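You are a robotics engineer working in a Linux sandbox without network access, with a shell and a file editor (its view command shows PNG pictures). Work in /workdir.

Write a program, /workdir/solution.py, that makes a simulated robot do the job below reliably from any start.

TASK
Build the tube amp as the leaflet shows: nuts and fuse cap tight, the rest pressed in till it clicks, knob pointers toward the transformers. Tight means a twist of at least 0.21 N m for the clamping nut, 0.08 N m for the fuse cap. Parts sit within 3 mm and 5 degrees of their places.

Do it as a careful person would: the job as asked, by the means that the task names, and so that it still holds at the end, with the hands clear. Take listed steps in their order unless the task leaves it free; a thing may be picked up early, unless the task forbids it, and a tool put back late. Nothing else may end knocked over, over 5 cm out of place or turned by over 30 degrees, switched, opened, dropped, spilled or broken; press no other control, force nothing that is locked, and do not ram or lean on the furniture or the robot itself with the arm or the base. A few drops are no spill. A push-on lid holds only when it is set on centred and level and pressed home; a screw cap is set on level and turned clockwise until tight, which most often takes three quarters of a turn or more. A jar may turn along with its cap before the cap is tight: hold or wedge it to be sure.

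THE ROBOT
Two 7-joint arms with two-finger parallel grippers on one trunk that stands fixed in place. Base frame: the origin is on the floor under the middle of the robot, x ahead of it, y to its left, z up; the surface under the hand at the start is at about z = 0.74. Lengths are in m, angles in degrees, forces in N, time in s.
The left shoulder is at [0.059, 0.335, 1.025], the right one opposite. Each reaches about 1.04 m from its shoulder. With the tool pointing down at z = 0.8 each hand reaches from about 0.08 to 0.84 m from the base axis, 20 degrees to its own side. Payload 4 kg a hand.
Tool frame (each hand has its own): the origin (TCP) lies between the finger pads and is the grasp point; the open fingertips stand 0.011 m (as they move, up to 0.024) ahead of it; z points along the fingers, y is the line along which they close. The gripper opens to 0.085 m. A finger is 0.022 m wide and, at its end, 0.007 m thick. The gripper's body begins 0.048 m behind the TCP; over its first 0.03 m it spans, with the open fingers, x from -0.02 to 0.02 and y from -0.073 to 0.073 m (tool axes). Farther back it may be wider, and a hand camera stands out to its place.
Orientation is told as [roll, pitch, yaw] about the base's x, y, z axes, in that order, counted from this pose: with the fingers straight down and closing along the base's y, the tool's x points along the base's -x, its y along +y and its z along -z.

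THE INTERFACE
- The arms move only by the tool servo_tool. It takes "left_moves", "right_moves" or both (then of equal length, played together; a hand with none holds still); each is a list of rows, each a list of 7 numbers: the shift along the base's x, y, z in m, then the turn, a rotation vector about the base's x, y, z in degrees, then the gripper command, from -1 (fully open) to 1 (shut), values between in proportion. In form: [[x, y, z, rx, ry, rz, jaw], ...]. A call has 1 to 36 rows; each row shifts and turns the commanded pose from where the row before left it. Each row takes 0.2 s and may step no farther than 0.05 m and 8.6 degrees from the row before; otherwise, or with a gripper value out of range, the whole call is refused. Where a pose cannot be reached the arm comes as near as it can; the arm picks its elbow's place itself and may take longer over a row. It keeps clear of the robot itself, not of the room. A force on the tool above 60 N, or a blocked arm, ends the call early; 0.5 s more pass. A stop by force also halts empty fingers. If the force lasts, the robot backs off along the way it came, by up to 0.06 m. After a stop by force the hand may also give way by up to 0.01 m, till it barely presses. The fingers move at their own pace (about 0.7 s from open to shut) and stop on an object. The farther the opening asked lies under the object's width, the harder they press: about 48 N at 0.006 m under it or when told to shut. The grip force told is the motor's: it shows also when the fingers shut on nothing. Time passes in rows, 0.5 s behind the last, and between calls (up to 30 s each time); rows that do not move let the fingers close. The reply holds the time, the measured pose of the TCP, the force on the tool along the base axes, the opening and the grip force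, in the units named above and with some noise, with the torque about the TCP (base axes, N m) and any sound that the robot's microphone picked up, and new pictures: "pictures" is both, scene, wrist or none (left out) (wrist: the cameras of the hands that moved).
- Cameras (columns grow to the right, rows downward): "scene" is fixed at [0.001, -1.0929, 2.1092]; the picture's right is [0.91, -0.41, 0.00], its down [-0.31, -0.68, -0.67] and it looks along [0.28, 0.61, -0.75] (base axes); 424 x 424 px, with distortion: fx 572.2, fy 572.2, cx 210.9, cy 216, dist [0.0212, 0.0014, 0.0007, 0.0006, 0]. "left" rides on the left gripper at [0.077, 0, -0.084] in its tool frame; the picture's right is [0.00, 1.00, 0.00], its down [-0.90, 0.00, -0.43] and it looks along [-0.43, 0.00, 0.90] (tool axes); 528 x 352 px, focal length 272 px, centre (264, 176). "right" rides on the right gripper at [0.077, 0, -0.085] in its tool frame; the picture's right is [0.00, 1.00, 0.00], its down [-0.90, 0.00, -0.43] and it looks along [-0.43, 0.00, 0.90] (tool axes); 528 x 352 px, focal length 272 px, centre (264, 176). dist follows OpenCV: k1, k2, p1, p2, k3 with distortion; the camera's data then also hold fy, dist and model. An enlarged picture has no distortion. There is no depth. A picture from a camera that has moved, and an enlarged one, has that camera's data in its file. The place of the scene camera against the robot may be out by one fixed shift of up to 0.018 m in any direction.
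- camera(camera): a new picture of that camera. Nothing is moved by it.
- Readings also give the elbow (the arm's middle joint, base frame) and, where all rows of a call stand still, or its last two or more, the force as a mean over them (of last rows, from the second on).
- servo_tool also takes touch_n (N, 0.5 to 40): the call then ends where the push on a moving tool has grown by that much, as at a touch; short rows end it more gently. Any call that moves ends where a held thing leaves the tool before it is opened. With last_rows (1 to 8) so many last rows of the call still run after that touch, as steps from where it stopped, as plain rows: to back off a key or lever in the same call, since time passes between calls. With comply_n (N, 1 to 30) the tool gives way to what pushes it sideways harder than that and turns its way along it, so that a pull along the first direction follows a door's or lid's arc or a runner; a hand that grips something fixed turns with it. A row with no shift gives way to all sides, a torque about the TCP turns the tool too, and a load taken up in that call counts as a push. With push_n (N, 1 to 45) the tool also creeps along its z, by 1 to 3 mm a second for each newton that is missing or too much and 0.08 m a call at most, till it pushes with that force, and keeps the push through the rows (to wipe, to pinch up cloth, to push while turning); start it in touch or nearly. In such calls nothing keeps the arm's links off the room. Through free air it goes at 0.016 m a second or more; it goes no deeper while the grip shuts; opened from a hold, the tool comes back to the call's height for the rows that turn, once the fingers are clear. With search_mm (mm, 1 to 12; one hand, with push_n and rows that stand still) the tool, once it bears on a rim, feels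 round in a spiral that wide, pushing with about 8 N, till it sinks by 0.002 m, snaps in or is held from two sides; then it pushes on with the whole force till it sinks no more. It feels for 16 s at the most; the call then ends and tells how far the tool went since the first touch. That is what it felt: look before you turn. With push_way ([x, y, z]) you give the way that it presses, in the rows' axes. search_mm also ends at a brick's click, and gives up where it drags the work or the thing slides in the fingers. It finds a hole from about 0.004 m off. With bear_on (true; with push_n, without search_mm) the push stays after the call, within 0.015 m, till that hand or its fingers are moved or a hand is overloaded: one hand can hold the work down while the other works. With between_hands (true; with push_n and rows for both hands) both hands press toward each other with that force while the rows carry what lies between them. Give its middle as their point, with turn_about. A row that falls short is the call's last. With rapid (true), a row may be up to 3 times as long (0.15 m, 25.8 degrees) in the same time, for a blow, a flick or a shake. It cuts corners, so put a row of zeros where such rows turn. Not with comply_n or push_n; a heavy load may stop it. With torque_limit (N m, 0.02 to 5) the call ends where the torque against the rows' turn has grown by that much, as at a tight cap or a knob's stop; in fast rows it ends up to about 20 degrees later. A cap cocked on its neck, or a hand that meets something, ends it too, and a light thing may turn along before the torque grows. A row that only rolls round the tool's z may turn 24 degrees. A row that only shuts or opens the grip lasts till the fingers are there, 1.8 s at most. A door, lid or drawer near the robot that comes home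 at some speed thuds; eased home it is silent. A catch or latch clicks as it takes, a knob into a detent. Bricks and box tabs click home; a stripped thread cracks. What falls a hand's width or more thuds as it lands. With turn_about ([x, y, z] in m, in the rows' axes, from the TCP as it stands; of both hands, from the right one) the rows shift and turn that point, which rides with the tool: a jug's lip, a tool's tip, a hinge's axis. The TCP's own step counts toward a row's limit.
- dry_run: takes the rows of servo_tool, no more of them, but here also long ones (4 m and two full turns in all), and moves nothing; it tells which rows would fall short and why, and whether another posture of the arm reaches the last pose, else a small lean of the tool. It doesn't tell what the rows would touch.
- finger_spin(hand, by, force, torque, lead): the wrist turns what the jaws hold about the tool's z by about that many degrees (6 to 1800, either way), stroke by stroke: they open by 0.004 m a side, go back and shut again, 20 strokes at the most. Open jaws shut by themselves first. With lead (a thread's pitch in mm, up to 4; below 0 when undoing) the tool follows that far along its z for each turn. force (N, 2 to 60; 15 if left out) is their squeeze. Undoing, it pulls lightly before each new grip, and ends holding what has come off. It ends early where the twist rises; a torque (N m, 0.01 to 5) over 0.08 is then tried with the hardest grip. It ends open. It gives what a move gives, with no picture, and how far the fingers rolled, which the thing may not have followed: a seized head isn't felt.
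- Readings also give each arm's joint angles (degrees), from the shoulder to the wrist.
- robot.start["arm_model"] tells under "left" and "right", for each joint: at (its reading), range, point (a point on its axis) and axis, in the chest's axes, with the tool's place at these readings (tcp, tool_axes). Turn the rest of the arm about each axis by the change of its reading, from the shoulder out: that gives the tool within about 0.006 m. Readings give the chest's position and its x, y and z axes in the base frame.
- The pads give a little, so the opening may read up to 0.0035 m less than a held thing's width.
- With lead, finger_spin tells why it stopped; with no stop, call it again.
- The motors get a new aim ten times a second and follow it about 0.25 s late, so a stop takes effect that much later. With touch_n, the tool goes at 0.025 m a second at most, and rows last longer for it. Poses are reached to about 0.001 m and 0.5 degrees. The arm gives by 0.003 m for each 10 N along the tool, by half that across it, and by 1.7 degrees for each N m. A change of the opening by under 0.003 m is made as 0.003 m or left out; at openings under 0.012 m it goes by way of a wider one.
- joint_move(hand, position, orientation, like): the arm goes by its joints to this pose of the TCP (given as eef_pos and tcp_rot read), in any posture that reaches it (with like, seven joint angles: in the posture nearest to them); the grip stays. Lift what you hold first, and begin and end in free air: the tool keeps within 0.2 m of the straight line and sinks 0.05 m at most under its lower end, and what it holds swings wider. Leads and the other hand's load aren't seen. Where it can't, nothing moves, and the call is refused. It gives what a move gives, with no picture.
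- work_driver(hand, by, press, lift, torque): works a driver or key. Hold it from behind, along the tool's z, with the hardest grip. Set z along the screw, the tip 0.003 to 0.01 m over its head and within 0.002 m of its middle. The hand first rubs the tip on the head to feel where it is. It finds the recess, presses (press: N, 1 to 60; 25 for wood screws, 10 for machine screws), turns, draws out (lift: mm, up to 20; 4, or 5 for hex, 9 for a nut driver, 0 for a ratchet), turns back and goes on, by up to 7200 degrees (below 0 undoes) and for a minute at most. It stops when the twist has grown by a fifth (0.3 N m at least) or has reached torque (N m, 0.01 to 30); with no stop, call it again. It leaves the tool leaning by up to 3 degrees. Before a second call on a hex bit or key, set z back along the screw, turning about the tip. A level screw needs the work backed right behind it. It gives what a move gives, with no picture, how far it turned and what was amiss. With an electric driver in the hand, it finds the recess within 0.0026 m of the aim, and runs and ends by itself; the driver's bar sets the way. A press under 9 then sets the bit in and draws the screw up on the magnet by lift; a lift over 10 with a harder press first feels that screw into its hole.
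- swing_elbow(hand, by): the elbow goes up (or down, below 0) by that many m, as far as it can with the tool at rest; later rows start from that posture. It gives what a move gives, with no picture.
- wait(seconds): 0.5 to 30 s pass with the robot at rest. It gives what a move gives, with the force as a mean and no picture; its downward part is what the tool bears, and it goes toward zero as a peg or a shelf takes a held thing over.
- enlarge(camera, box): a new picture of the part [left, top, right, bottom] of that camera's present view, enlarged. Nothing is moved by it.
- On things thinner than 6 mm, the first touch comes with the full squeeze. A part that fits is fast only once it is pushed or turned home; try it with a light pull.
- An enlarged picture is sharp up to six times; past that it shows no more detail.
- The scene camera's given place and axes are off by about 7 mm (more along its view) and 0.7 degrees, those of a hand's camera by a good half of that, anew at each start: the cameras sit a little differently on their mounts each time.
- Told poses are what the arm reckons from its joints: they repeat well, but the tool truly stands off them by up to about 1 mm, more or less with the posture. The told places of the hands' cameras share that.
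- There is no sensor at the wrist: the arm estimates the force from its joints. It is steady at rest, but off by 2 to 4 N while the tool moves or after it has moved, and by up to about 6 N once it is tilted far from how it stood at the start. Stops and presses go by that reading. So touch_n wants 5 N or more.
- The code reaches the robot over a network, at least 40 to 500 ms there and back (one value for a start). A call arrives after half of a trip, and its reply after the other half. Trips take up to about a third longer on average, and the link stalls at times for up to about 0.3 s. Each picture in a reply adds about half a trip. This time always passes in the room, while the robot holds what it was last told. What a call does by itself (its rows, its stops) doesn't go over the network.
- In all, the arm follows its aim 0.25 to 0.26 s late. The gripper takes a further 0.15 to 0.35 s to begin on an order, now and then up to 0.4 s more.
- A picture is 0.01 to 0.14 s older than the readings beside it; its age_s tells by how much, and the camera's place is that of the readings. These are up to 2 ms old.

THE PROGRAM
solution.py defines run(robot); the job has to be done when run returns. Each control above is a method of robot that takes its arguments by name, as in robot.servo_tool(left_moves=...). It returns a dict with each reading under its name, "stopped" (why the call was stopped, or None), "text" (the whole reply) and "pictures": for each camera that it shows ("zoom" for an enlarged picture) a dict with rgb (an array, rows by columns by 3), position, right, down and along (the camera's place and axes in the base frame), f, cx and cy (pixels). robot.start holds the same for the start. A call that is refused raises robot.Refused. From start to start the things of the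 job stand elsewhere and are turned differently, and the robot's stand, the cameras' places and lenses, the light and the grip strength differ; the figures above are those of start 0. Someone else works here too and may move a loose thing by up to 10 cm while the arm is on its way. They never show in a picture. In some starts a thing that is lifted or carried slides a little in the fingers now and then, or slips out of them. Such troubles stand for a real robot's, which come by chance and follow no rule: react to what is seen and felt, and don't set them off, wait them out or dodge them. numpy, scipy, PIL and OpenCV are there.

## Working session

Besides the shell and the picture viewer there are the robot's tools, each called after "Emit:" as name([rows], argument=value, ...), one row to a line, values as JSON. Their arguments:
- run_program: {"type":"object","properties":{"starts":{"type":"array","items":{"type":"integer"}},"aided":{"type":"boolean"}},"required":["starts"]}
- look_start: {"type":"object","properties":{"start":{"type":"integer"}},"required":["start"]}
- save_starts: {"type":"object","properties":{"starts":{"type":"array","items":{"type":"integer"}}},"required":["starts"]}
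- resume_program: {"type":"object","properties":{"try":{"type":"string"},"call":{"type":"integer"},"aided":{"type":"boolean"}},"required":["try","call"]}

Start 0 reads:
t: 0.0
left_eef_pos: [0.5106, 0.1857, 1.0209]
left_tcp_rot: [0.0, 0.0, 0.0]
left_force: [0.0, 0.0, 0.0]
left_torque: [0.0, 0.0, 0.0]
left_width: 0.0851
left_gripper_force: 0.0
left_joint angles: [-5.8, 28.4, -38.0, 80.0, 17.5, 77.4, 147.4]
left_elbow: [0.255, 0.3569, 1.3967]
right_eef_pos: [0.4098, -0.2077, 1.0987]
right_tcp_rot: [0.0, 0.0, 0.1]
right_force: [0.0, 0.0, 0.0]
right_torque: [0.0, 0.0, 0.0]
right_width: 0.0851
right_gripper_force: 0.0
right_joint angles: [-14.9, 11.4, -41.9, 87.1, 7.6, 84.4, 152.9]
right_elbow: [0.135, -0.3571, 1.4381]
chest position: [-0.0, 0.0, 1.0247]
chest axes: [[1.0, 0.0003, 0.0], [-0.0003, 1.0, 0.0], [0.0, 0.0, 1.0]]
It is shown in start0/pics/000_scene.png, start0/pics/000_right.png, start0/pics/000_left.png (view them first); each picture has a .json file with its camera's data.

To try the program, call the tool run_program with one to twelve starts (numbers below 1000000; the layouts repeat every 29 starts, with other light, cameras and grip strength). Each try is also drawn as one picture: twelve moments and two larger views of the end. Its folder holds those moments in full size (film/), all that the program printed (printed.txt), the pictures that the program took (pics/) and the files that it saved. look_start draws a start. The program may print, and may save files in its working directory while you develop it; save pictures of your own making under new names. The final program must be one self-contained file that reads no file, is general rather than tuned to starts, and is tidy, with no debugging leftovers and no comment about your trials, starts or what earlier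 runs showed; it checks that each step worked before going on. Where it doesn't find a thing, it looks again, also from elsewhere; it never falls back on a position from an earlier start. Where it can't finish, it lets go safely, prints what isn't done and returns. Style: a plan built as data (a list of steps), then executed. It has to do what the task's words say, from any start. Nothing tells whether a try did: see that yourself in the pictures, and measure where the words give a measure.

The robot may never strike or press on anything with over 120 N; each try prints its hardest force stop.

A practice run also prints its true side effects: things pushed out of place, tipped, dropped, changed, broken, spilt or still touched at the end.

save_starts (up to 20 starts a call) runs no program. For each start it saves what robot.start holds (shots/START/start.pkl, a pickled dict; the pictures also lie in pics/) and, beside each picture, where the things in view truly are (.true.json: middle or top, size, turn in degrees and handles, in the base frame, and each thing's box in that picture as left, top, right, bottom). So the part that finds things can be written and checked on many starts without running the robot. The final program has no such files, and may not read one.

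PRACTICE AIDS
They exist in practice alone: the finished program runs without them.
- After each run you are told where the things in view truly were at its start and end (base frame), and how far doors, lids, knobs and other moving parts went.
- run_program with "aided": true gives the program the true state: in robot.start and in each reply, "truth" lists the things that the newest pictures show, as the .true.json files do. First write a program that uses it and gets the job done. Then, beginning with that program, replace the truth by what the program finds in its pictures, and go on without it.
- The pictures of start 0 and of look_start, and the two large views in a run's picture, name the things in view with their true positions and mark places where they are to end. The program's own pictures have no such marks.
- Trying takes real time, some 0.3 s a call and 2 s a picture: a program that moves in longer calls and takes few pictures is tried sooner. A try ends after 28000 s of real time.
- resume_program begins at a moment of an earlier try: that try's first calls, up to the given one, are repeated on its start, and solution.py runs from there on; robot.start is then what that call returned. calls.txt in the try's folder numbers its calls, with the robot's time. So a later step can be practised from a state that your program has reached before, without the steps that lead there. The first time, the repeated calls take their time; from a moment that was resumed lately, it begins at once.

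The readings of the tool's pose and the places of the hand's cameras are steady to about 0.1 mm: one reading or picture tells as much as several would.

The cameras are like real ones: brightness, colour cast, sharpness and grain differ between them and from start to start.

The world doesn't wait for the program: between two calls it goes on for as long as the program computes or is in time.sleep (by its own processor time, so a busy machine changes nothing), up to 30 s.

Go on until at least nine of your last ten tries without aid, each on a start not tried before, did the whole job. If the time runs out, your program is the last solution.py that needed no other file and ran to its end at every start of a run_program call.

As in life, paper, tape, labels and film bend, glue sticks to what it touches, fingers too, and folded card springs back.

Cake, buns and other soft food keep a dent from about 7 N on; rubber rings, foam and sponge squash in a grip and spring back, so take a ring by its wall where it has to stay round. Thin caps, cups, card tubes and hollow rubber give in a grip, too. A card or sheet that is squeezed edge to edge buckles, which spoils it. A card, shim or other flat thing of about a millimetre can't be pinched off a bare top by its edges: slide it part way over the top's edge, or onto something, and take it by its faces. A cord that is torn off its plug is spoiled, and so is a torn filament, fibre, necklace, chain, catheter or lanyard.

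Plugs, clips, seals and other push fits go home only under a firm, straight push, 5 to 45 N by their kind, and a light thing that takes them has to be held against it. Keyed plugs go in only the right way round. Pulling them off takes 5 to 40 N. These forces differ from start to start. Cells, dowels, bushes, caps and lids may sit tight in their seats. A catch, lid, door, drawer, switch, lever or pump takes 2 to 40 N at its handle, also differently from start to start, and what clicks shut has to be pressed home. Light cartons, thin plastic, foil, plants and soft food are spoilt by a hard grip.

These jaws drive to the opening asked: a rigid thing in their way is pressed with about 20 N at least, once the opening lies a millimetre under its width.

```bash
cd /workdir; ls -laR . | head -50; cat start0/pics/*.json | head -150; nproc; free -g; python3 -V
```

```text
.:
total 16
drwxr-xr-x  4 agent agent 4096 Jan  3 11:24 .
drwxr-xr-x 22 root  root  4096 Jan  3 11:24 ..
drwxr-xr-x  2 agent agent 4096 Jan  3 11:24 pics
drwxr-xr-x  3 agent agent 4096 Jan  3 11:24 start0

./pics:
total 8
drwxr-xr-x 2 agent agent 4096 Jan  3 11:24 .
drwxr-xr-x 4 agent agent 4096 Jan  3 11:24 ..

./start0:
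total 12
drwxr-xr-x 3 agent agent 4096 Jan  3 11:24 .
drwxr-xr-x 4 agent agent 4096 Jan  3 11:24 ..
drwxr-xr-x 2 agent agent 4096 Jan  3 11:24 pics

./start0/pics:
total 916
drwxr-xr-x 2 agent agent   4096 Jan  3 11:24 .
drwxr-xr-x 3 agent agent   4096 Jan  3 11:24 ..
-rw-r--r-- 1 agent agent    196 Jan  1  1970 000_left.json
-rw-r--r-- 1 agent agent 297294 Jan  1  1970 000_left.png
-rw-r--r-- 1 agent agent    196 Jan  1  1970 000_right.json
-rw-r--r-- 1 agent agent 313335 Jan  1  1970 000_right.png
-rw-r--r-- 1 agent agent    274 Jan  1  1970 000_scene.json
-rw-r--r-- 1 agent agent 302350 Jan  1  1970 000_scene.png
{"position": [0.4346, 0.1861, 1.1053], "right": [-0.0001, 1.0, 0.0009], "down": [0.9029, -0.0003, 0.4298], "along": [0.4298, 0.0009, -0.9029], "f": 272.3, "cx": 264.0, "cy": 176.0, "age_s": 0.093}{"position": [0.3331, -0.2084, 1.1829], "right": [-0.0016, 1.0, 0.0016], "down": [0.9034, 0.0008, 0.4286], "along": [0.4286, 0.0022, -0.9034], "f": 272.3, "cx": 264.0, "cy": 176.0, "age_s": 0.093}{"position": [0.001, -1.0929, 2.1092], "right": [0.9109, -0.4125, 0.0], "down": [-0.3075, -0.6791, -0.6665], "along": [0.275, 0.6072, -0.7455], "f": 572.2, "cx": 210.9, "cy": 216.0, "fy": 572.2, "dist": [0.0212, 0.0014, 0.0007, 0.0006, 0], "model": "radial", "age_s": 0.095}2
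               total        used        free      shared  buff/cache   available
Mem:               3           0           3           0           0           3
Swap:              0           0           0
Python 3.13.15
```

View /workdir/start0/pics/000_scene.png

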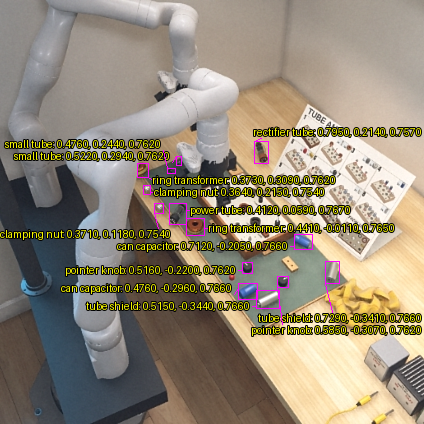

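View /workdir/start0/pics/000_right.png

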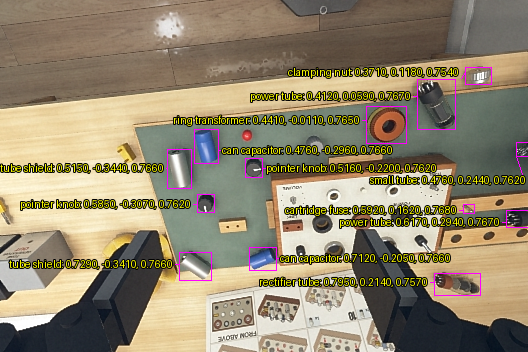

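View /workdir/start0/pics/000_left.png

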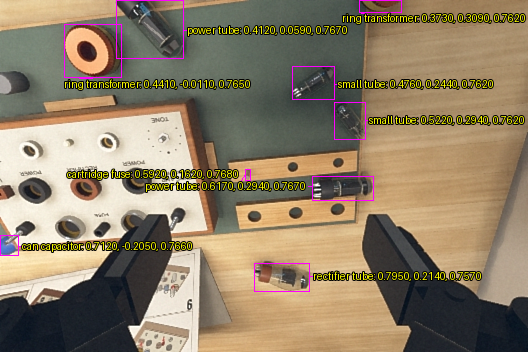

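Emit:
save_starts(starts=[0,1,2,3,4,5,6,7,8,9,10,11,12,13,14,15,16,17,18,19])

```text
shots/0: start.pkl, pics/000_scene.true.json, pics/000_right.true.json, pics/000_left.true.json
shots/1: start.pkl, pics/000_scene.true.json, pics/000_right.true.json, pics/000_left.true.json
shots/2: start.pkl, pics/000_scene.true.json, pics/000_right.true.json, pics/000_left.true.json
shots/3: start.pkl, pics/000_scene.true.json, pics/000_right.true.json, pics/000_left.true.json
shots/4: start.pkl, pics/000_scene.true.json, pics/000_right.true.json, pics/000_left.true.json
shots/5: start.pkl, pics/000_scene.true.json, pics/000_right.true.json, pics/000_left.true.json
shots/6: start.pkl, pics/000_scene.true.json, pics/000_right.true.json, pics/000_left.true.json
shots/7: start.pkl, pics/000_scene.true.json, pics/000_right.true.json, pics/000_left.true.json
shots/8: start.pkl, pics/000_scene.true.json, pics/000_right.true.json, pics/000_left.true.json
shots/9: start.pkl, pics/000_scene.true.json, pics/000_right.true.json, pics/000_left.true.json
shots/10: start.pkl, pics/000_scene.true.json, pics/000_right.true.json, pics/000_left.true.json
shots/11: start.pkl, pics/000_scene.true.json, pics/000_right.true.json, pics/000_left.true.json
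shots/12: start.pkl, pics/000_scene.true.json, pics/000_right.true.json, pics/000_left.true.json
shots/13: start.pkl, pics/000_scene.true.json, pics/000_right.true.json, pics/000_left.true.json
shots/14: start.pkl, pics/000_scene.true.json, pics/000_right.true.json, pics/000_left.true.json
shots/15: start.pkl, pics/000_scene.true.json, pics/000_right.true.json, pics/000_left.true.json
shots/16: start.pkl, pics/000_scene.true.json, pics/000_right.true.json, pics/000_left.true.json
shots/17: start.pkl, pics/000_scene.true.json, pics/000_right.true.json, pics/000_left.true.json
shots/18: start.pkl, pics/000_scene.true.json, pics/000_right.true.json, pics/000_left.true.json
shots/19: start.pkl, pics/000_scene.true.json, pics/000_right.true.json, pics/000_left.true.json
```

Emit:
save_starts(starts=[20,21,22,23,24,25,26,27,28])

```text
shots/20: start.pkl, pics/000_scene.true.json, pics/000_right.true.json, pics/000_left.true.json
shots/21: start.pkl, pics/000_scene.true.json, pics/000_right.true.json, pics/000_left.true.json
shots/22: start.pkl, pics/000_scene.true.json, pics/000_right.true.json, pics/000_left.true.json
shots/23: start.pkl, pics/000_scene.true.json, pics/000_right.true.json, pics/000_left.true.json
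shots/24: start.pkl, pics/000_scene.true.json, pics/000_right.true.json, pics/000_left.true.json
shots/25: start.pkl, pics/000_scene.true.json, pics/000_right.true.json, pics/000_left.true.json
shots/26: start.pkl, pics/000_scene.true.json, pics/000_right.true.json, pics/000_left.true.json
shots/27: start.pkl, pics/000_scene.true.json, pics/000_right.true.json, pics/000_left.true.json
shots/28: start.pkl, pics/000_scene.true.json, pics/000_right.true.json, pics/000_left.true.json
```

```bash
cd /workdir; ls shots/0 shots/0/pics; python3 -c "
import json
for c in ['scene','left','right']:
    d=json.load(open(f'shots/0/pics/000_{c}.true.json'))
    print(c,type(d))
    for x in (d if isinstance(d,list) else d.items()): print(x)
import pickle
s=pickle.load(open('shots/0/start.pkl','rb'))
for k,v in s.items():
    if k!='pictures': print(k,v)
"; pip list 2>/dev/null; which gcc g++ cc clang
```

```text
shots/0:
pics
start.pkl

shots/0/pics:
000_left.json
000_left.png
000_left.true.json
000_right.json
000_right.png
000_right.true.json
000_scene.json
000_scene.png
000_scene.true.json
scene <class 'dict'>
('time_s', 0.0)
('things', [{'name': 'ring transformer', 'centre': [0.373, 0.309, 0.762], 'size': [0.054, 0.054, 0.026], 'yaw': 57.0, 'tilt': 20, 'foot_top_z': [0.737, 0.787], 'box': [137, 163, 148, 177]}, {'name': 'ring transformer', 'centre': [0.441, -0.011, 0.765], 'size': [0.054, 0.054, 0.026], 'yaw': 114.0, 'tilt': 0, 'foot_top_z': [0.752, 0.778], 'box': [186, 218, 204, 235]}, {'name': 'cartridge fuse', 'centre': [0.592, 0.162, 0.768], 'size': [0.006, 0.006, 0.032], 'yaw': -84.0, 'tilt': 0, 'foot_top_z': [0.752, 0.784]}, {'name': 'clamping nut', 'centre': [0.364, 0.215, 0.754], 'size': [0.03, 0.03, 0.016], 'yaw': 97.0, 'tilt': 90, 'foot_top_z': [0.733, 0.776], 'box': [143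, 185, 150, 194]}, {'name': 'can capacitor', 'centre': [0.712, -0.205, 0.766], 'size': [0.028, 0.028, 0.048], 'yaw': 29.0, 'tilt': 90, 'foot_top_z': [0.749, 0.782], 'box': [294, 234, 312, 249]}, {'name': 'power tube', 'centre': [0.617, 0.294, 0.767], 'size': [0.03, 0.03, 0.083], 'yaw': 8.0, 'tilt': 91, 'foot_top_z': [0.748, 0.785]}, {'name': 'small tube', 'centre': [0.522, 0.294, 0.762], 'size': [0.021, 0.021, 0.054], 'yaw': -52.0, 'tilt': 91, 'foot_top_z': [0.748, 0.776], 'box': [176, 156, 181, 165]}, {'name': 'tube shield', 'centre': [0.515, -0.344, 0.766], 'size': [0.028, 0.028, 0.059], 'yaw': 94.0, 'tilt': 90, 'foot_top_z': [0.748, 0.784], 'box': [256, 290, 279, 308]}, {'name': 'pointer knob', 'centre': [0.516, -0.22, 0.762], 'size': [0.028, 0.028, 0.02], 'yaw': 8.0, 'tilt': 0, 'foot_top_z': [0.752, 0.772], 'box': [242, 262, 252, 273]}, {'name': 'clamping nut', 'centre': [0.371, 0.118, 0.754], 'size': [0.03, 0.03, 0.016], 'yaw': 107.0, 'tilt': 90, 'foot_top_z': [0.736, 0.773], 'box': [154, 203, 163, 213]}, {'name': 'can capacitor', 'centre': [0.476, -0.296, 0.766], 'size': [0.028, 0.028, 0.048], 'yaw': 98.0, 'tilt': 90, 'foot_top_z': [0.746, 0.786], 'box': [238, 283, 257, 299]}, {'name': 'power tube', 'centre': [0.412, 0.059, 0.767], 'size': [0.03, 0.03, 0.083], 'yaw': -48.0, 'tilt': 90, 'foot_top_z': [0.749, 0.784], 'box': [169, 203, 186, 224]}, {'name': 'small tube', 'centre': [0.476, 0.244, 0.762], 'size': [0.021, 0.021, 0.054], 'yaw': -150.0, 'tilt': 91, 'foot_top_z': [0.748, 0.776], 'box': [167, 168, 175, 173]}, {'name': 'tube shield', 'centre': [0.729, -0.341, 0.766], 'size': [0.028, 0.028, 0.059], 'yaw': 135.0, 'tilt': 90, 'foot_top_z': [0.75, 0.781], 'box': [325, 261, 339, 283]}, {'name': 'pointer knob', 'centre': [0.585, -0.307, 0.762], 'size': [0.028, 0.028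, 0.02], 'yaw': -84.0, 'tilt': 0, 'foot_top_z': [0.752, 0.772], 'box': [277, 276, 288, 287]}, {'name': 'rectifier tube', 'centre': [0.795, 0.214, 0.757], 'size': [0.038, 0.038, 0.096], 'yaw': 167.0, 'tilt': 87, 'foot_top_z': [0.729, 0.784], 'box': [254, 141, 268, 163]}])
left <class 'dict'>
('time_s', 0.0)
('things', [{'name': 'ring transformer', 'centre': [0.373, 0.309, 0.762], 'size': [0.054, 0.054, 0.026], 'yaw': 57.0, 'tilt': 20, 'foot_top_z': [0.737, 0.787], 'box': [359, 0, 401, 12]}, {'name': 'ring transformer', 'centre': [0.441, -0.011, 0.765], 'size': [0.054, 0.054, 0.026], 'yaw': 114.0, 'tilt': 0, 'foot_top_z': [0.752, 0.778], 'box': [64, 24, 121, 77]}, {'name': 'cartridge fuse', 'centre': [0.592, 0.162, 0.768], 'size': [0.006, 0.006, 0.032], 'yaw': -84.0, 'tilt': 0, 'foot_top_z': [0.752, 0.784], 'box': [245, 169, 250, 180]}, {'name': 'clamping nut', 'centre': [0.364, 0.215, 0.754], 'size': [0.03, 0.03, 0.016], 'yaw': 97.0, 'tilt': 90, 'foot_top_z': [0.733, 0.776]}, {'name': 'can capacitor', 'centre': [0.712, -0.205, 0.766], 'size': [0.028, 0.028, 0.048], 'yaw': 29.0, 'tilt': 90, 'foot_top_z': [0.749, 0.782], 'box': [0, 235, 18, 255]}, {'name': 'power tube', 'centre': [0.617, 0.294, 0.767], 'size': [0.03, 0.03, 0.083], 'yaw': 8.0, 'tilt': 91, 'foot_top_z': [0.748, 0.785], 'box': [312, 176, 373, 200]}, {'name': 'small tube', 'centre': [0.522, 0.294, 0.762], 'size': [0.021, 0.021, 0.054], 'yaw': -52.0, 'tilt': 91, 'foot_top_z': [0.748, 0.776], 'box': [334, 102, 365, 139]}, {'name': 'tube shield', 'centre': [0.515, -0.344, 0.766], 'size': [0.028, 0.028, 0.059], 'yaw': 94.0, 'tilt': 90, 'foot_top_z': [0.748, 0.784]}, {'name': 'pointer knob', 'centre': [0.516, -0.22, 0.762], 'size': [0.028, 0.028, 0.02], 'yaw': 8.0, 'tilt': 0, 'foot_top_z': [0.752, 0.772]}, {'name':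 'clamping nut', 'centre': [0.371, 0.118, 0.754], 'size': [0.03, 0.03, 0.016], 'yaw': 107.0, 'tilt': 90, 'foot_top_z': [0.736, 0.773]}, {'name': 'can capacitor', 'centre': [0.476, -0.296, 0.766], 'size': [0.028, 0.028, 0.048], 'yaw': 98.0, 'tilt': 90, 'foot_top_z': [0.746, 0.786]}, {'name': 'power tube', 'centre': [0.412, 0.059, 0.767], 'size': [0.03, 0.03, 0.083], 'yaw': -48.0, 'tilt': 90, 'foot_top_z': [0.749, 0.784], 'box': [116, 0, 183, 58]}, {'name': 'small tube', 'centre': [0.476, 0.244, 0.762], 'size': [0.021, 0.021, 0.054], 'yaw': -150.0, 'tilt': 91, 'foot_top_z': [0.748, 0.776], 'box': [292, 66, 334, 99]}, {'name': 'tube shield', 'centre': [0.729, -0.341, 0.766], 'size': [0.028, 0.028, 0.059], 'yaw': 135.0, 'tilt': 90, 'foot_top_z': [0.75, 0.781]}, {'name': 'pointer knob', 'centre': [0.585, -0.307, 0.762], 'size': [0.028, 0.028, 0.02], 'yaw': -84.0, 'tilt': 0, 'foot_top_z': [0.752, 0.772]}, {'name': 'rectifier tube', 'centre': [0.795, 0.214, 0.757], 'size': [0.038, 0.038, 0.096], 'yaw': 167.0, 'tilt': 87, 'foot_top_z': [0.729, 0.784], 'box': [254, 263, 309, 291]}])
right <class 'dict'>
('time_s', 0.0)
('things', [{'name': 'ring transformer', 'centre': [0.373, 0.309, 0.762], 'size': [0.054, 0.054, 0.026], 'yaw': 57.0, 'tilt': 20, 'foot_top_z': [0.737, 0.787]}, {'name': 'ring transformer', 'centre': [0.441, -0.011, 0.765], 'size': [0.054, 0.054, 0.026], 'yaw': 114.0, 'tilt': 0, 'foot_top_z': [0.752, 0.778], 'box': [366, 106, 406, 143]}, {'name': 'cartridge fuse', 'centre': [0.592, 0.162, 0.768], 'size': [0.006, 0.006, 0.032], 'yaw': -84.0, 'tilt': 0, 'foot_top_z': [0.752, 0.784], 'box': [463, 204, 474, 213]}, {'name': 'clamping nut', 'centre': [0.364, 0.215, 0.754], 'size': [0.03, 0.03, 0.016], 'yaw': 97.0, 'tilt': 90, 'foot_top_z': [0.733, 0.776]}, {'name': 'can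 capacitor', 'centre': [0.712, -0.205, 0.766], 'size': [0.028, 0.028, 0.048], 'yaw': 29.0, 'tilt': 90, 'foot_top_z': [0.749, 0.782], 'box': [249, 247, 276, 270]}, {'name': 'power tube', 'centre': [0.617, 0.294, 0.767], 'size': [0.03, 0.03, 0.083], 'yaw': 8.0, 'tilt': 91, 'foot_top_z': [0.748, 0.785], 'box': [506, 210, 528, 227]}, {'name': 'small tube', 'centre': [0.522, 0.294, 0.762], 'size': [0.021, 0.021, 0.054], 'yaw': -52.0, 'tilt': 91, 'foot_top_z': [0.748, 0.776]}, {'name': 'tube shield', 'centre': [0.515, -0.344, 0.766], 'size': [0.028, 0.028, 0.059], 'yaw': 94.0, 'tilt': 90, 'foot_top_z': [0.748, 0.784], 'box': [167, 149, 191, 188]}, {'name': 'pointer knob', 'centre': [0.516, -0.22, 0.762], 'size': [0.028, 0.028, 0.02], 'yaw': 8.0, 'tilt': 0, 'foot_top_z': [0.752, 0.772], 'box': [245, 158, 262, 177]}, {'name': 'clamping nut', 'centre': [0.371, 0.118, 0.754], 'size': [0.03, 0.03, 0.016], 'yaw': 107.0, 'tilt': 90, 'foot_top_z': [0.736, 0.773], 'box': [465, 67, 491, 84]}, {'name': 'can capacitor', 'centre': [0.476, -0.296, 0.766], 'size': [0.028, 0.028, 0.048], 'yaw': 98.0, 'tilt': 90, 'foot_top_z': [0.746, 0.786], 'box': [194, 129, 218, 163]}, {'name': 'power tube', 'centre': [0.412, 0.059, 0.767], 'size': [0.03, 0.03, 0.083], 'yaw': -48.0, 'tilt': 90, 'foot_top_z': [0.749, 0.784], 'box': [417, 79, 455, 129]}, {'name': 'small tube', 'centre': [0.476, 0.244, 0.762], 'size': [0.021, 0.021, 0.054], 'yaw': -150.0, 'tilt': 91, 'foot_top_z': [0.748, 0.776], 'box': [516, 142, 528, 156]}, {'name': 'tube shield', 'centre': [0.729, -0.341, 0.766], 'size': [0.028, 0.028, 0.059], 'yaw': 135.0, 'tilt': 90, 'foot_top_z': [0.75, 0.781], 'box': [179, 252, 211, 280]}, {'name': 'pointer knob', 'centre': [0.585, -0.307, 0.762], 'size': [0.028, 0.028, 0.02], 'yaw': -84.0, 'tilt': 0, 'foot_top_z':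 [0.752, 0.772], 'box': [197, 194, 214, 212]}, {'name': 'rectifier tube', 'centre': [0.795, 0.214, 0.757], 'size': [0.038, 0.038, 0.096], 'yaw': 167.0, 'tilt': 87, 'foot_top_z': [0.729, 0.784], 'box': [434, 273, 480, 295]}])
stopped None
text t: 0.0
left_eef_pos: [0.5106, 0.1857, 1.0209]
left_tcp_rot: [0.0, 0.0, 0.0]
left_force: [0.0, 0.0, 0.0]
left_torque: [0.0, 0.0, 0.0]
left_width: 0.0851
left_gripper_force: 0.0
left_joint angles: [-5.8, 28.4, -38.0, 80.0, 17.5, 77.4, 147.4]
left_elbow: [0.255, 0.3569, 1.3967]
right_eef_pos: [0.4098, -0.2077, 1.0987]
right_tcp_rot: [0.0, 0.0, 0.1]
right_force: [0.0, 0.0, 0.0]
right_torque: [0.0, 0.0, 0.0]
right_width: 0.0851
right_gripper_force: 0.0
right_joint angles: [-14.9, 11.4, -41.9, 87.1, 7.6, 84.4, 152.9]
right_elbow: [0.135, -0.3571, 1.4381]
chest position: [-0.0, 0.0, 1.0247]
chest axes: [[1.0, 0.0003, 0.0], [-0.0003, 1.0, 0.0], [0.0, 0.0, 1.0]]
t 0.0
left_eef_pos [0.5106, 0.1857, 1.0209]
left_tcp_rot [0.0, 0.0, 0.0]
left_force [0.0, 0.0, 0.0]
left_torque [0.0, 0.0, 0.0]
left_width 0.0851
left_gripper_force 0.0
left_joint angles [-5.8, 28.4, -38.0, 80.0, 17.5, 77.4, 147.4]
left_elbow [0.255, 0.3569, 1.3967]
right_eef_pos [0.4098, -0.2077, 1.0987]
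right_tcp_rot [0.0, 0.0, 0.1]
right_force [0.0, 0.0, 0.0]
right_torque [0.0, 0.0, 0.0]
right_width 0.0851
right_gripper_force 0.0
right_joint angles [-14.9, 11.4, -41.9, 87.1, 7.6, 84.4, 152.9]
right_elbow [0.135, -0.3571, 1.4381]
chest position [-0.0, 0.0, 1.0247]
chest axes [[1.0, 0.0003, 0.0], [-0.0003, 1.0, 0.0], [0.0, 0.0, 1.0]]
arm_model {'left': {'at': [-5.8, 28.44, -37.99, 80.0, 17.48, 77.44, 147.43], 'range': [[-175.0, 175.0], [-126.0, 126.0], [-175.0, 175.0], [2.0, 145.0], [-175.0, 175.0], [-117.0, 117.0], [-175.0, 175.0]], 'point': [[0.06, 0.33, -0.1284], [0.0595, 0.3353, 0.0], [0.1585, 0.3518, 0.185], [0.2553, 0.3566, 0.3718], [0.4238, 0.2416, 0.3285], [0.5108, 0.1858, 0.3055], [0.5108, 0.1856, 0.138]], 'axis': [[0.0, 0.0, -1.0], [-0.101, 0.9949, 0.0], [0.4739, 0.0481, 0.8793], [0.4589, 0.8387, -0.2932], [0.8225, -0.5258, -0.217], [0.5386, 0.8425, 0.0], [0.0003, -0.0003, -1.0]], 'slides': [False, False, False, False, False, False, False], 'tcp': [0.5108, 0.1856, -0.004], 'tool_axes': [[-1.0, 0.0003, -0.0003], [0.0003, 1.0, -0.0003], [0.0003, -0.0003, -1.0]]}, 'right': {'at': [-14.86, 11.42, -41.86, 87.13, 7.58, 84.39, 152.87], 'range': [[-175.0, 175.0], [-126.0, 126.0], [-175.0, 175.0], [2.0, 145.0], [-175.0, 175.0], [-117.0, 117.0], [-175.0, 175.0]], 'point': [[0.06, -0.33, -0.1284], [0.0586, -0.3352, 0.0], [0.0972, -0.352, 0.2062], [0.1347, -0.3571, 0.4133], [0.3164, -0.2566, 0.3937], [0.4101, -0.2083, 0.3833], [0.4099, -0.2081, 0.2158]], 'axis': [[0.0, 0.0, 1.0], [0.2565, 0.9666, 0.0], [-0.1914, 0.0508, -0.9802], [-0.4412, 0.8876, 0.1321], [-0.8852, -0.4547, 0.0982], [-0.4568, 0.8896, 0.0009], [0.0008, -0.0005, 1.0]], 'slides': [False, False, False, False, False, False, False], 'tcp': [0.4097, -0.208, 0.0738], 'tool_axes': [[-1.0, -0.0009, 0.0008], [-0.0009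, 1.0, 0.0005], [-0.0008, 0.0005, -1.0]]}}which: no gcc in (/usr/local/sbin:/usr/local/bin:/usr/sbin:/usr/bin:/sbin:/bin)
which: no g++ in (/usr/local/sbin:/usr/local/bin:/usr/sbin:/usr/bin:/sbin:/bin)
which: no cc in (/usr/local/sbin:/usr/local/bin:/usr/sbin:/usr/bin:/sbin:/bin)
which: no clang in (/usr/local/sbin:/usr/local/bin:/usr/sbin:/usr/bin:/sbin:/bin)
```

```bash
cd /workdir; python3 -c "
import numpy, scipy, cv2, PIL
print(numpy.__version__, scipy.__version__, cv2.__version__, PIL.__version__)
import pkgutil
print([m.name for m in pkgutil.iter_modules() if 'site-packages' in str(m.module_finder)])
"
python3 -c "
import pickle,numpy as np,cv2
ims=[]
for i in range(29):
    s=pickle.load(open(f'shots/{i}/start.pkl','rb'))
    p=s['pictures']
    if i==0: print({k:{a:(b if a!='rgb' else b.shape) for a,b in v.items()} for k,v in p.items()})
    print(i,s['left_eef_pos'],s['right_eef_pos'],s['left_tcp_rot'],s['chest position'],p['scene']['position'],p['scene']['rgb'].shape,p['left']['rgb'].shape,p['left']['f'],p['right']['f'])
    ims.append(p['scene']['rgb'])
for k in range(0,29,12):
    g=ims[k:k+12]
    g+= [np.zeros_like(ims[0])]*(12-len(g))
    m=np.vstack([np.hstack(g[j*4:j*4+4]) for j in range(3)])
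    cv2.imwrite(f'/tmp/sc{k}.png',m[:,:,::-1])
"
```

```text
2.3.5 1.16.1 4.12.0 12.3.0
['OpenGL', 'PIL', 'absl', 'etils', 'fsspec', 'glfw', 'importlib_resources', 'mujoco', 'numpy', 'scipy', 'typing_extensions', 'zipp']
{'scene': {'position': array([ 1.0000e-03, -1.0929e+00,  2.1092e+00]), 'right': array([ 0.9109, -0.4125,  0.    ]), 'down': array([-0.3075, -0.6791, -0.6665]), 'along': array([ 0.275 ,  0.6072, -0.7455]), 'f': 572.2, 'cx': 210.9, 'cy': 216.0, 'fy': 572.2, 'dist': array([0.0212, 0.0014, 0.0007, 0.0006, 0.    ]), 'model': 'radial', 'age_s': 0.095, 'rgb': (424, 424, 3)}, 'right': {'position': array([ 0.3331, -0.2084,  1.1829]), 'right': array([-0.0016,  1.    ,  0.0016]), 'down': array([9.034e-01, 8.000e-04, 4.286e-01]), 'along': array([ 0.4286,  0.0022, -0.9034]), 'f': 272.3, 'cx': 264.0, 'cy': 176.0, 'age_s': 0.093, 'rgb': (352, 528, 3)}, 'left': {'position': array([0.4346, 0.1861, 1.1053]), 'right': array([-1.e-04,  1.e+00,  9.e-04]), 'down': array([ 9.029e-01, -3.000e-04,  4.298e-01]), 'along': array([ 4.298e-01,  9.000e-04, -9.029e-01]), 'f': 272.3, 'cx': 264.0, 'cy': 176.0, 'age_s': 0.093, 'rgb': (352, 528, 3)}}
0 [0.5106, 0.1857, 1.0209] [0.4098, -0.2077, 1.0987] [0.0, 0.0, 0.0] [-0.0, 0.0, 1.0247] [ 1.0000e-03 -1.0929e+00  2.1092e+00] (424, 424, 3) (352, 528, 3) 272.3 272.3
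1 [0.4156, 0.3508, 1.0945] [0.3728, -0.0494, 1.0588] [0.0, -0.1, 0.1] [0.0, 0.0001, 1.0248] [ 0.3903 -0.5898  1.4012] (424, 424, 3) (352, 528, 3) 272.3 272.3
2 [0.4361, 0.1459, 1.111] [0.4506, -0.3036, 1.0738] [0.0, 0.0, 0.0] [-0.0001, 0.0001, 1.0249] [ 0.1148 -0.1319  1.7772] (424, 424, 3) (352, 528, 3) 272.3 272.3
3 [0.4958, 0.2227, 1.0149] [0.4787, -0.2581, 1.0386] [0.0, -0.1, 0.0] [-0.0001, -0.0, 1.0247] [0.1047 0.1396 1.7633] (424, 424, 3) (352, 528, 3) 272.3 272.3
4 [0.4904, 0.2349, 1.0517] [0.4302, -0.1627, 1.1035] [0.0, -0.1, 0.0] [0.0, -0.0002, 1.0248] [ 0.0196 -0.0536  1.769 ] (424, 424, 3) (352, 528, 3) 272.3 272.3
5 [0.4799, 0.2557, 1.0345] [0.4225, -0.1822, 1.0926] [0.0, 0.0, 0.0] [0.0001, 0.0001, 1.0249] [ 0.1879 -0.7192  1.4052] (424, 424, 3) (352, 528, 3) 272.3 272.3
6 [0.4472, 0.1066, 1.0793] [0.4723, -0.2689, 1.0269] [0.0, 0.0, 0.0] [0.0001, -0.0, 1.0248] [-0.1143 -0.7648  2.2094] (424, 424, 3) (352, 528, 3) 272.3 272.3
7 [0.4338, 0.1534, 1.0644] [0.483, -0.2493, 1.0623] [0.0, 0.0, 0.0] [0.0001, 0.0, 1.0247] [ 0.043  -0.7032  1.2292] (424, 424, 3) (352, 528, 3) 272.3 272.3
8 [0.4261, 0.1732, 1.1004] [0.4429, -0.1234, 1.0778] [0.0, -0.1, 0.1] [-0.0001, -0.0001, 1.0249] [ 0.1698 -0.6908  1.3769] (424, 424, 3) (352, 528, 3) 272.3 272.3
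9 [0.4236, 0.1792, 1.1157] [0.4068, -0.2148, 1.1115] [-0.1, -0.1, 0.0] [-0.0001, 0.0, 1.0248] [ 0.0903 -0.6738  1.3807] (424, 424, 3) (352, 528, 3) 272.3 272.3
10 [0.4373, 0.1431, 1.0543] [0.4217, -0.183, 1.0677] [0.0, 0.0, 0.0] [-0.0002, -0.0001, 1.0248] [ 0.0588 -1.0013  1.6344] (424, 424, 3) (352, 528, 3) 272.3 272.3
11 [0.5383, 0.0764, 1.0489] [0.4684, -0.2752, 1.0299] [0.0, -0.1, 0.0] [0.0001, -0.0, 1.0247] [ 0.2725 -0.7963  1.4094] (424, 424, 3) (352, 528, 3) 272.3 272.3
12 [0.4566, 0.2945, 1.1106] [0.4515, -0.0874, 1.0364] [-0.1, 0.0, 0.0] [-0.0001, 0.0001, 1.0249] [ 0.3105 -0.5028  1.56  ] (424, 424, 3) (352, 528, 3) 272.3 272.3
13 [0.4548, 0.0677, 1.0929] [0.505, -0.3718, 1.0233] [0.0, 0.0, -0.1] [-0.0002, -0.0001, 1.025] [-0.2586 -1.7971  1.9544] (424, 424, 3) (352, 528, 3) 272.3 272.3
14 [0.5397, 0.0633, 1.097] [0.4337, -0.3283, 1.0573] [0.1, 0.0, 0.1] [-0.0001, 0.0, 1.0248] [ 0.0376 -0.0511  1.816 ] (424, 424, 3) (352, 528, 3) 272.3 272.3
15 [0.5151, 0.1739, 1.0338] [0.4679, -0.2769, 1.0838] [-0.1, 0.0, 0.1] [0.0, 0.0, 1.0248] [ 0.0335 -0.4389  1.7358] (424, 424, 3) (352, 528, 3) 272.3 272.3
16 [0.5033, 0.2061, 1.0195] [0.4054, -0.2172, 1.0869] [-0.1, 0.0, 0.0] [-0.0001, -0.0, 1.0248] [ 0.2571 -0.8164  1.376 ] (424, 424, 3) (352, 528, 3) 272.3 272.3
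17 [0.561, 0.3657, 1.0187] [0.4466, -0.1076, 1.0614] [0.0, 0.1, 0.0] [0.0003, 0.0001, 1.0248] [ 0.1394 -0.9447  1.618 ] (424, 424, 3) (352, 528, 3) 272.3 272.3
18 [0.4922, 0.2306, 1.0641] [0.4354, -0.1467, 1.0661] [0.1, 0.0, 0.1] [0.0001, -0.0001, 1.0247] [ 0.1546 -0.6231  1.4649] (424, 424, 3) (352, 528, 3) 272.3 272.3
19 [0.4153, 0.1974, 1.0915] [0.4352, -0.1483, 1.1122] [0.0, 0.0, -0.1] [0.0002, 0.0001, 1.0247] [ 0.2594 -0.5789  1.5647] (424, 424, 3) (352, 528, 3) 272.3 272.3
20 [0.4909, 0.2339, 1.0464] [0.4122, -0.2025, 1.0858] [0.0, -0.1, 0.0] [-0.0001, 0.0001, 1.0249] [0.0809 0.0816 1.7673] (424, 424, 3) (352, 528, 3) 272.3 272.3
21 [0.4297, 0.1636, 1.0738] [0.4235, -0.1795, 1.0796] [-0.1, 0.0, 0.2] [-0.0, -0.0001, 1.025] [0.1161 0.0275 1.7802] (424, 424, 3) (352, 528, 3) 272.3 272.3
22 [0.4497, 0.0976, 1.1049] [0.4684, -0.2762, 1.0831] [0.0, 0.0, 0.1] [-0.0001, 0.0, 1.0247] [ 0.0265 -1.063   1.5624] (424, 424, 3) (352, 528, 3) 272.3 272.3
23 [0.5391, 0.0658, 1.0992] [0.4639, -0.2835, 1.0531] [0.0, 0.0, 0.1] [-0.0001, -0.0001, 1.0248] [0.0709 0.026  1.7627] (424, 424, 3) (352, 528, 3) 272.3 272.3
24 [0.5261, 0.1353, 1.0216] [0.4836, -0.3249, 1.0471] [0.0, 0.0, 0.0] [0.0001, -0.0, 1.0248] [0.2099 0.0163 1.7521] (424, 424, 3) (352, 528, 3) 272.3 272.3
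25 [0.4311, 0.3306, 1.0955] [0.4457, -0.1152, 1.0594] [0.2, 0.0, -0.1] [0.0001, 0.0, 1.0247] [-0.0688 -0.3111  1.6133] (424, 424, 3) (352, 528, 3) 272.3 272.3
26 [0.4454, 0.312, 1.1111] [0.4493, -0.0991, 1.0989] [0.0, -0.1, 0.1] [-0.0, -0.0001, 1.0246] [ 0.2274 -0.5323  1.4998] (424, 424, 3) (352, 528, 3) 272.3 272.3
27 [0.4315, 0.1593, 1.1043] [0.4792, -0.2574, 1.0093] [0.0, -0.1, 0.0] [-0.0001, 0.0001, 1.0248] [ 0.3264 -0.1523  1.7818] (424, 424, 3) (352, 528, 3) 272.3 272.3
28 [0.45, 0.3057, 1.0586] [0.5227, -0.1459, 1.0147] [0.1, 0.0, 0.2] [-0.0001, 0.0001, 1.0247] [0.2424 0.093  1.8177] (424, 424, 3) (352, 528, 3) 272.3 272.3
```

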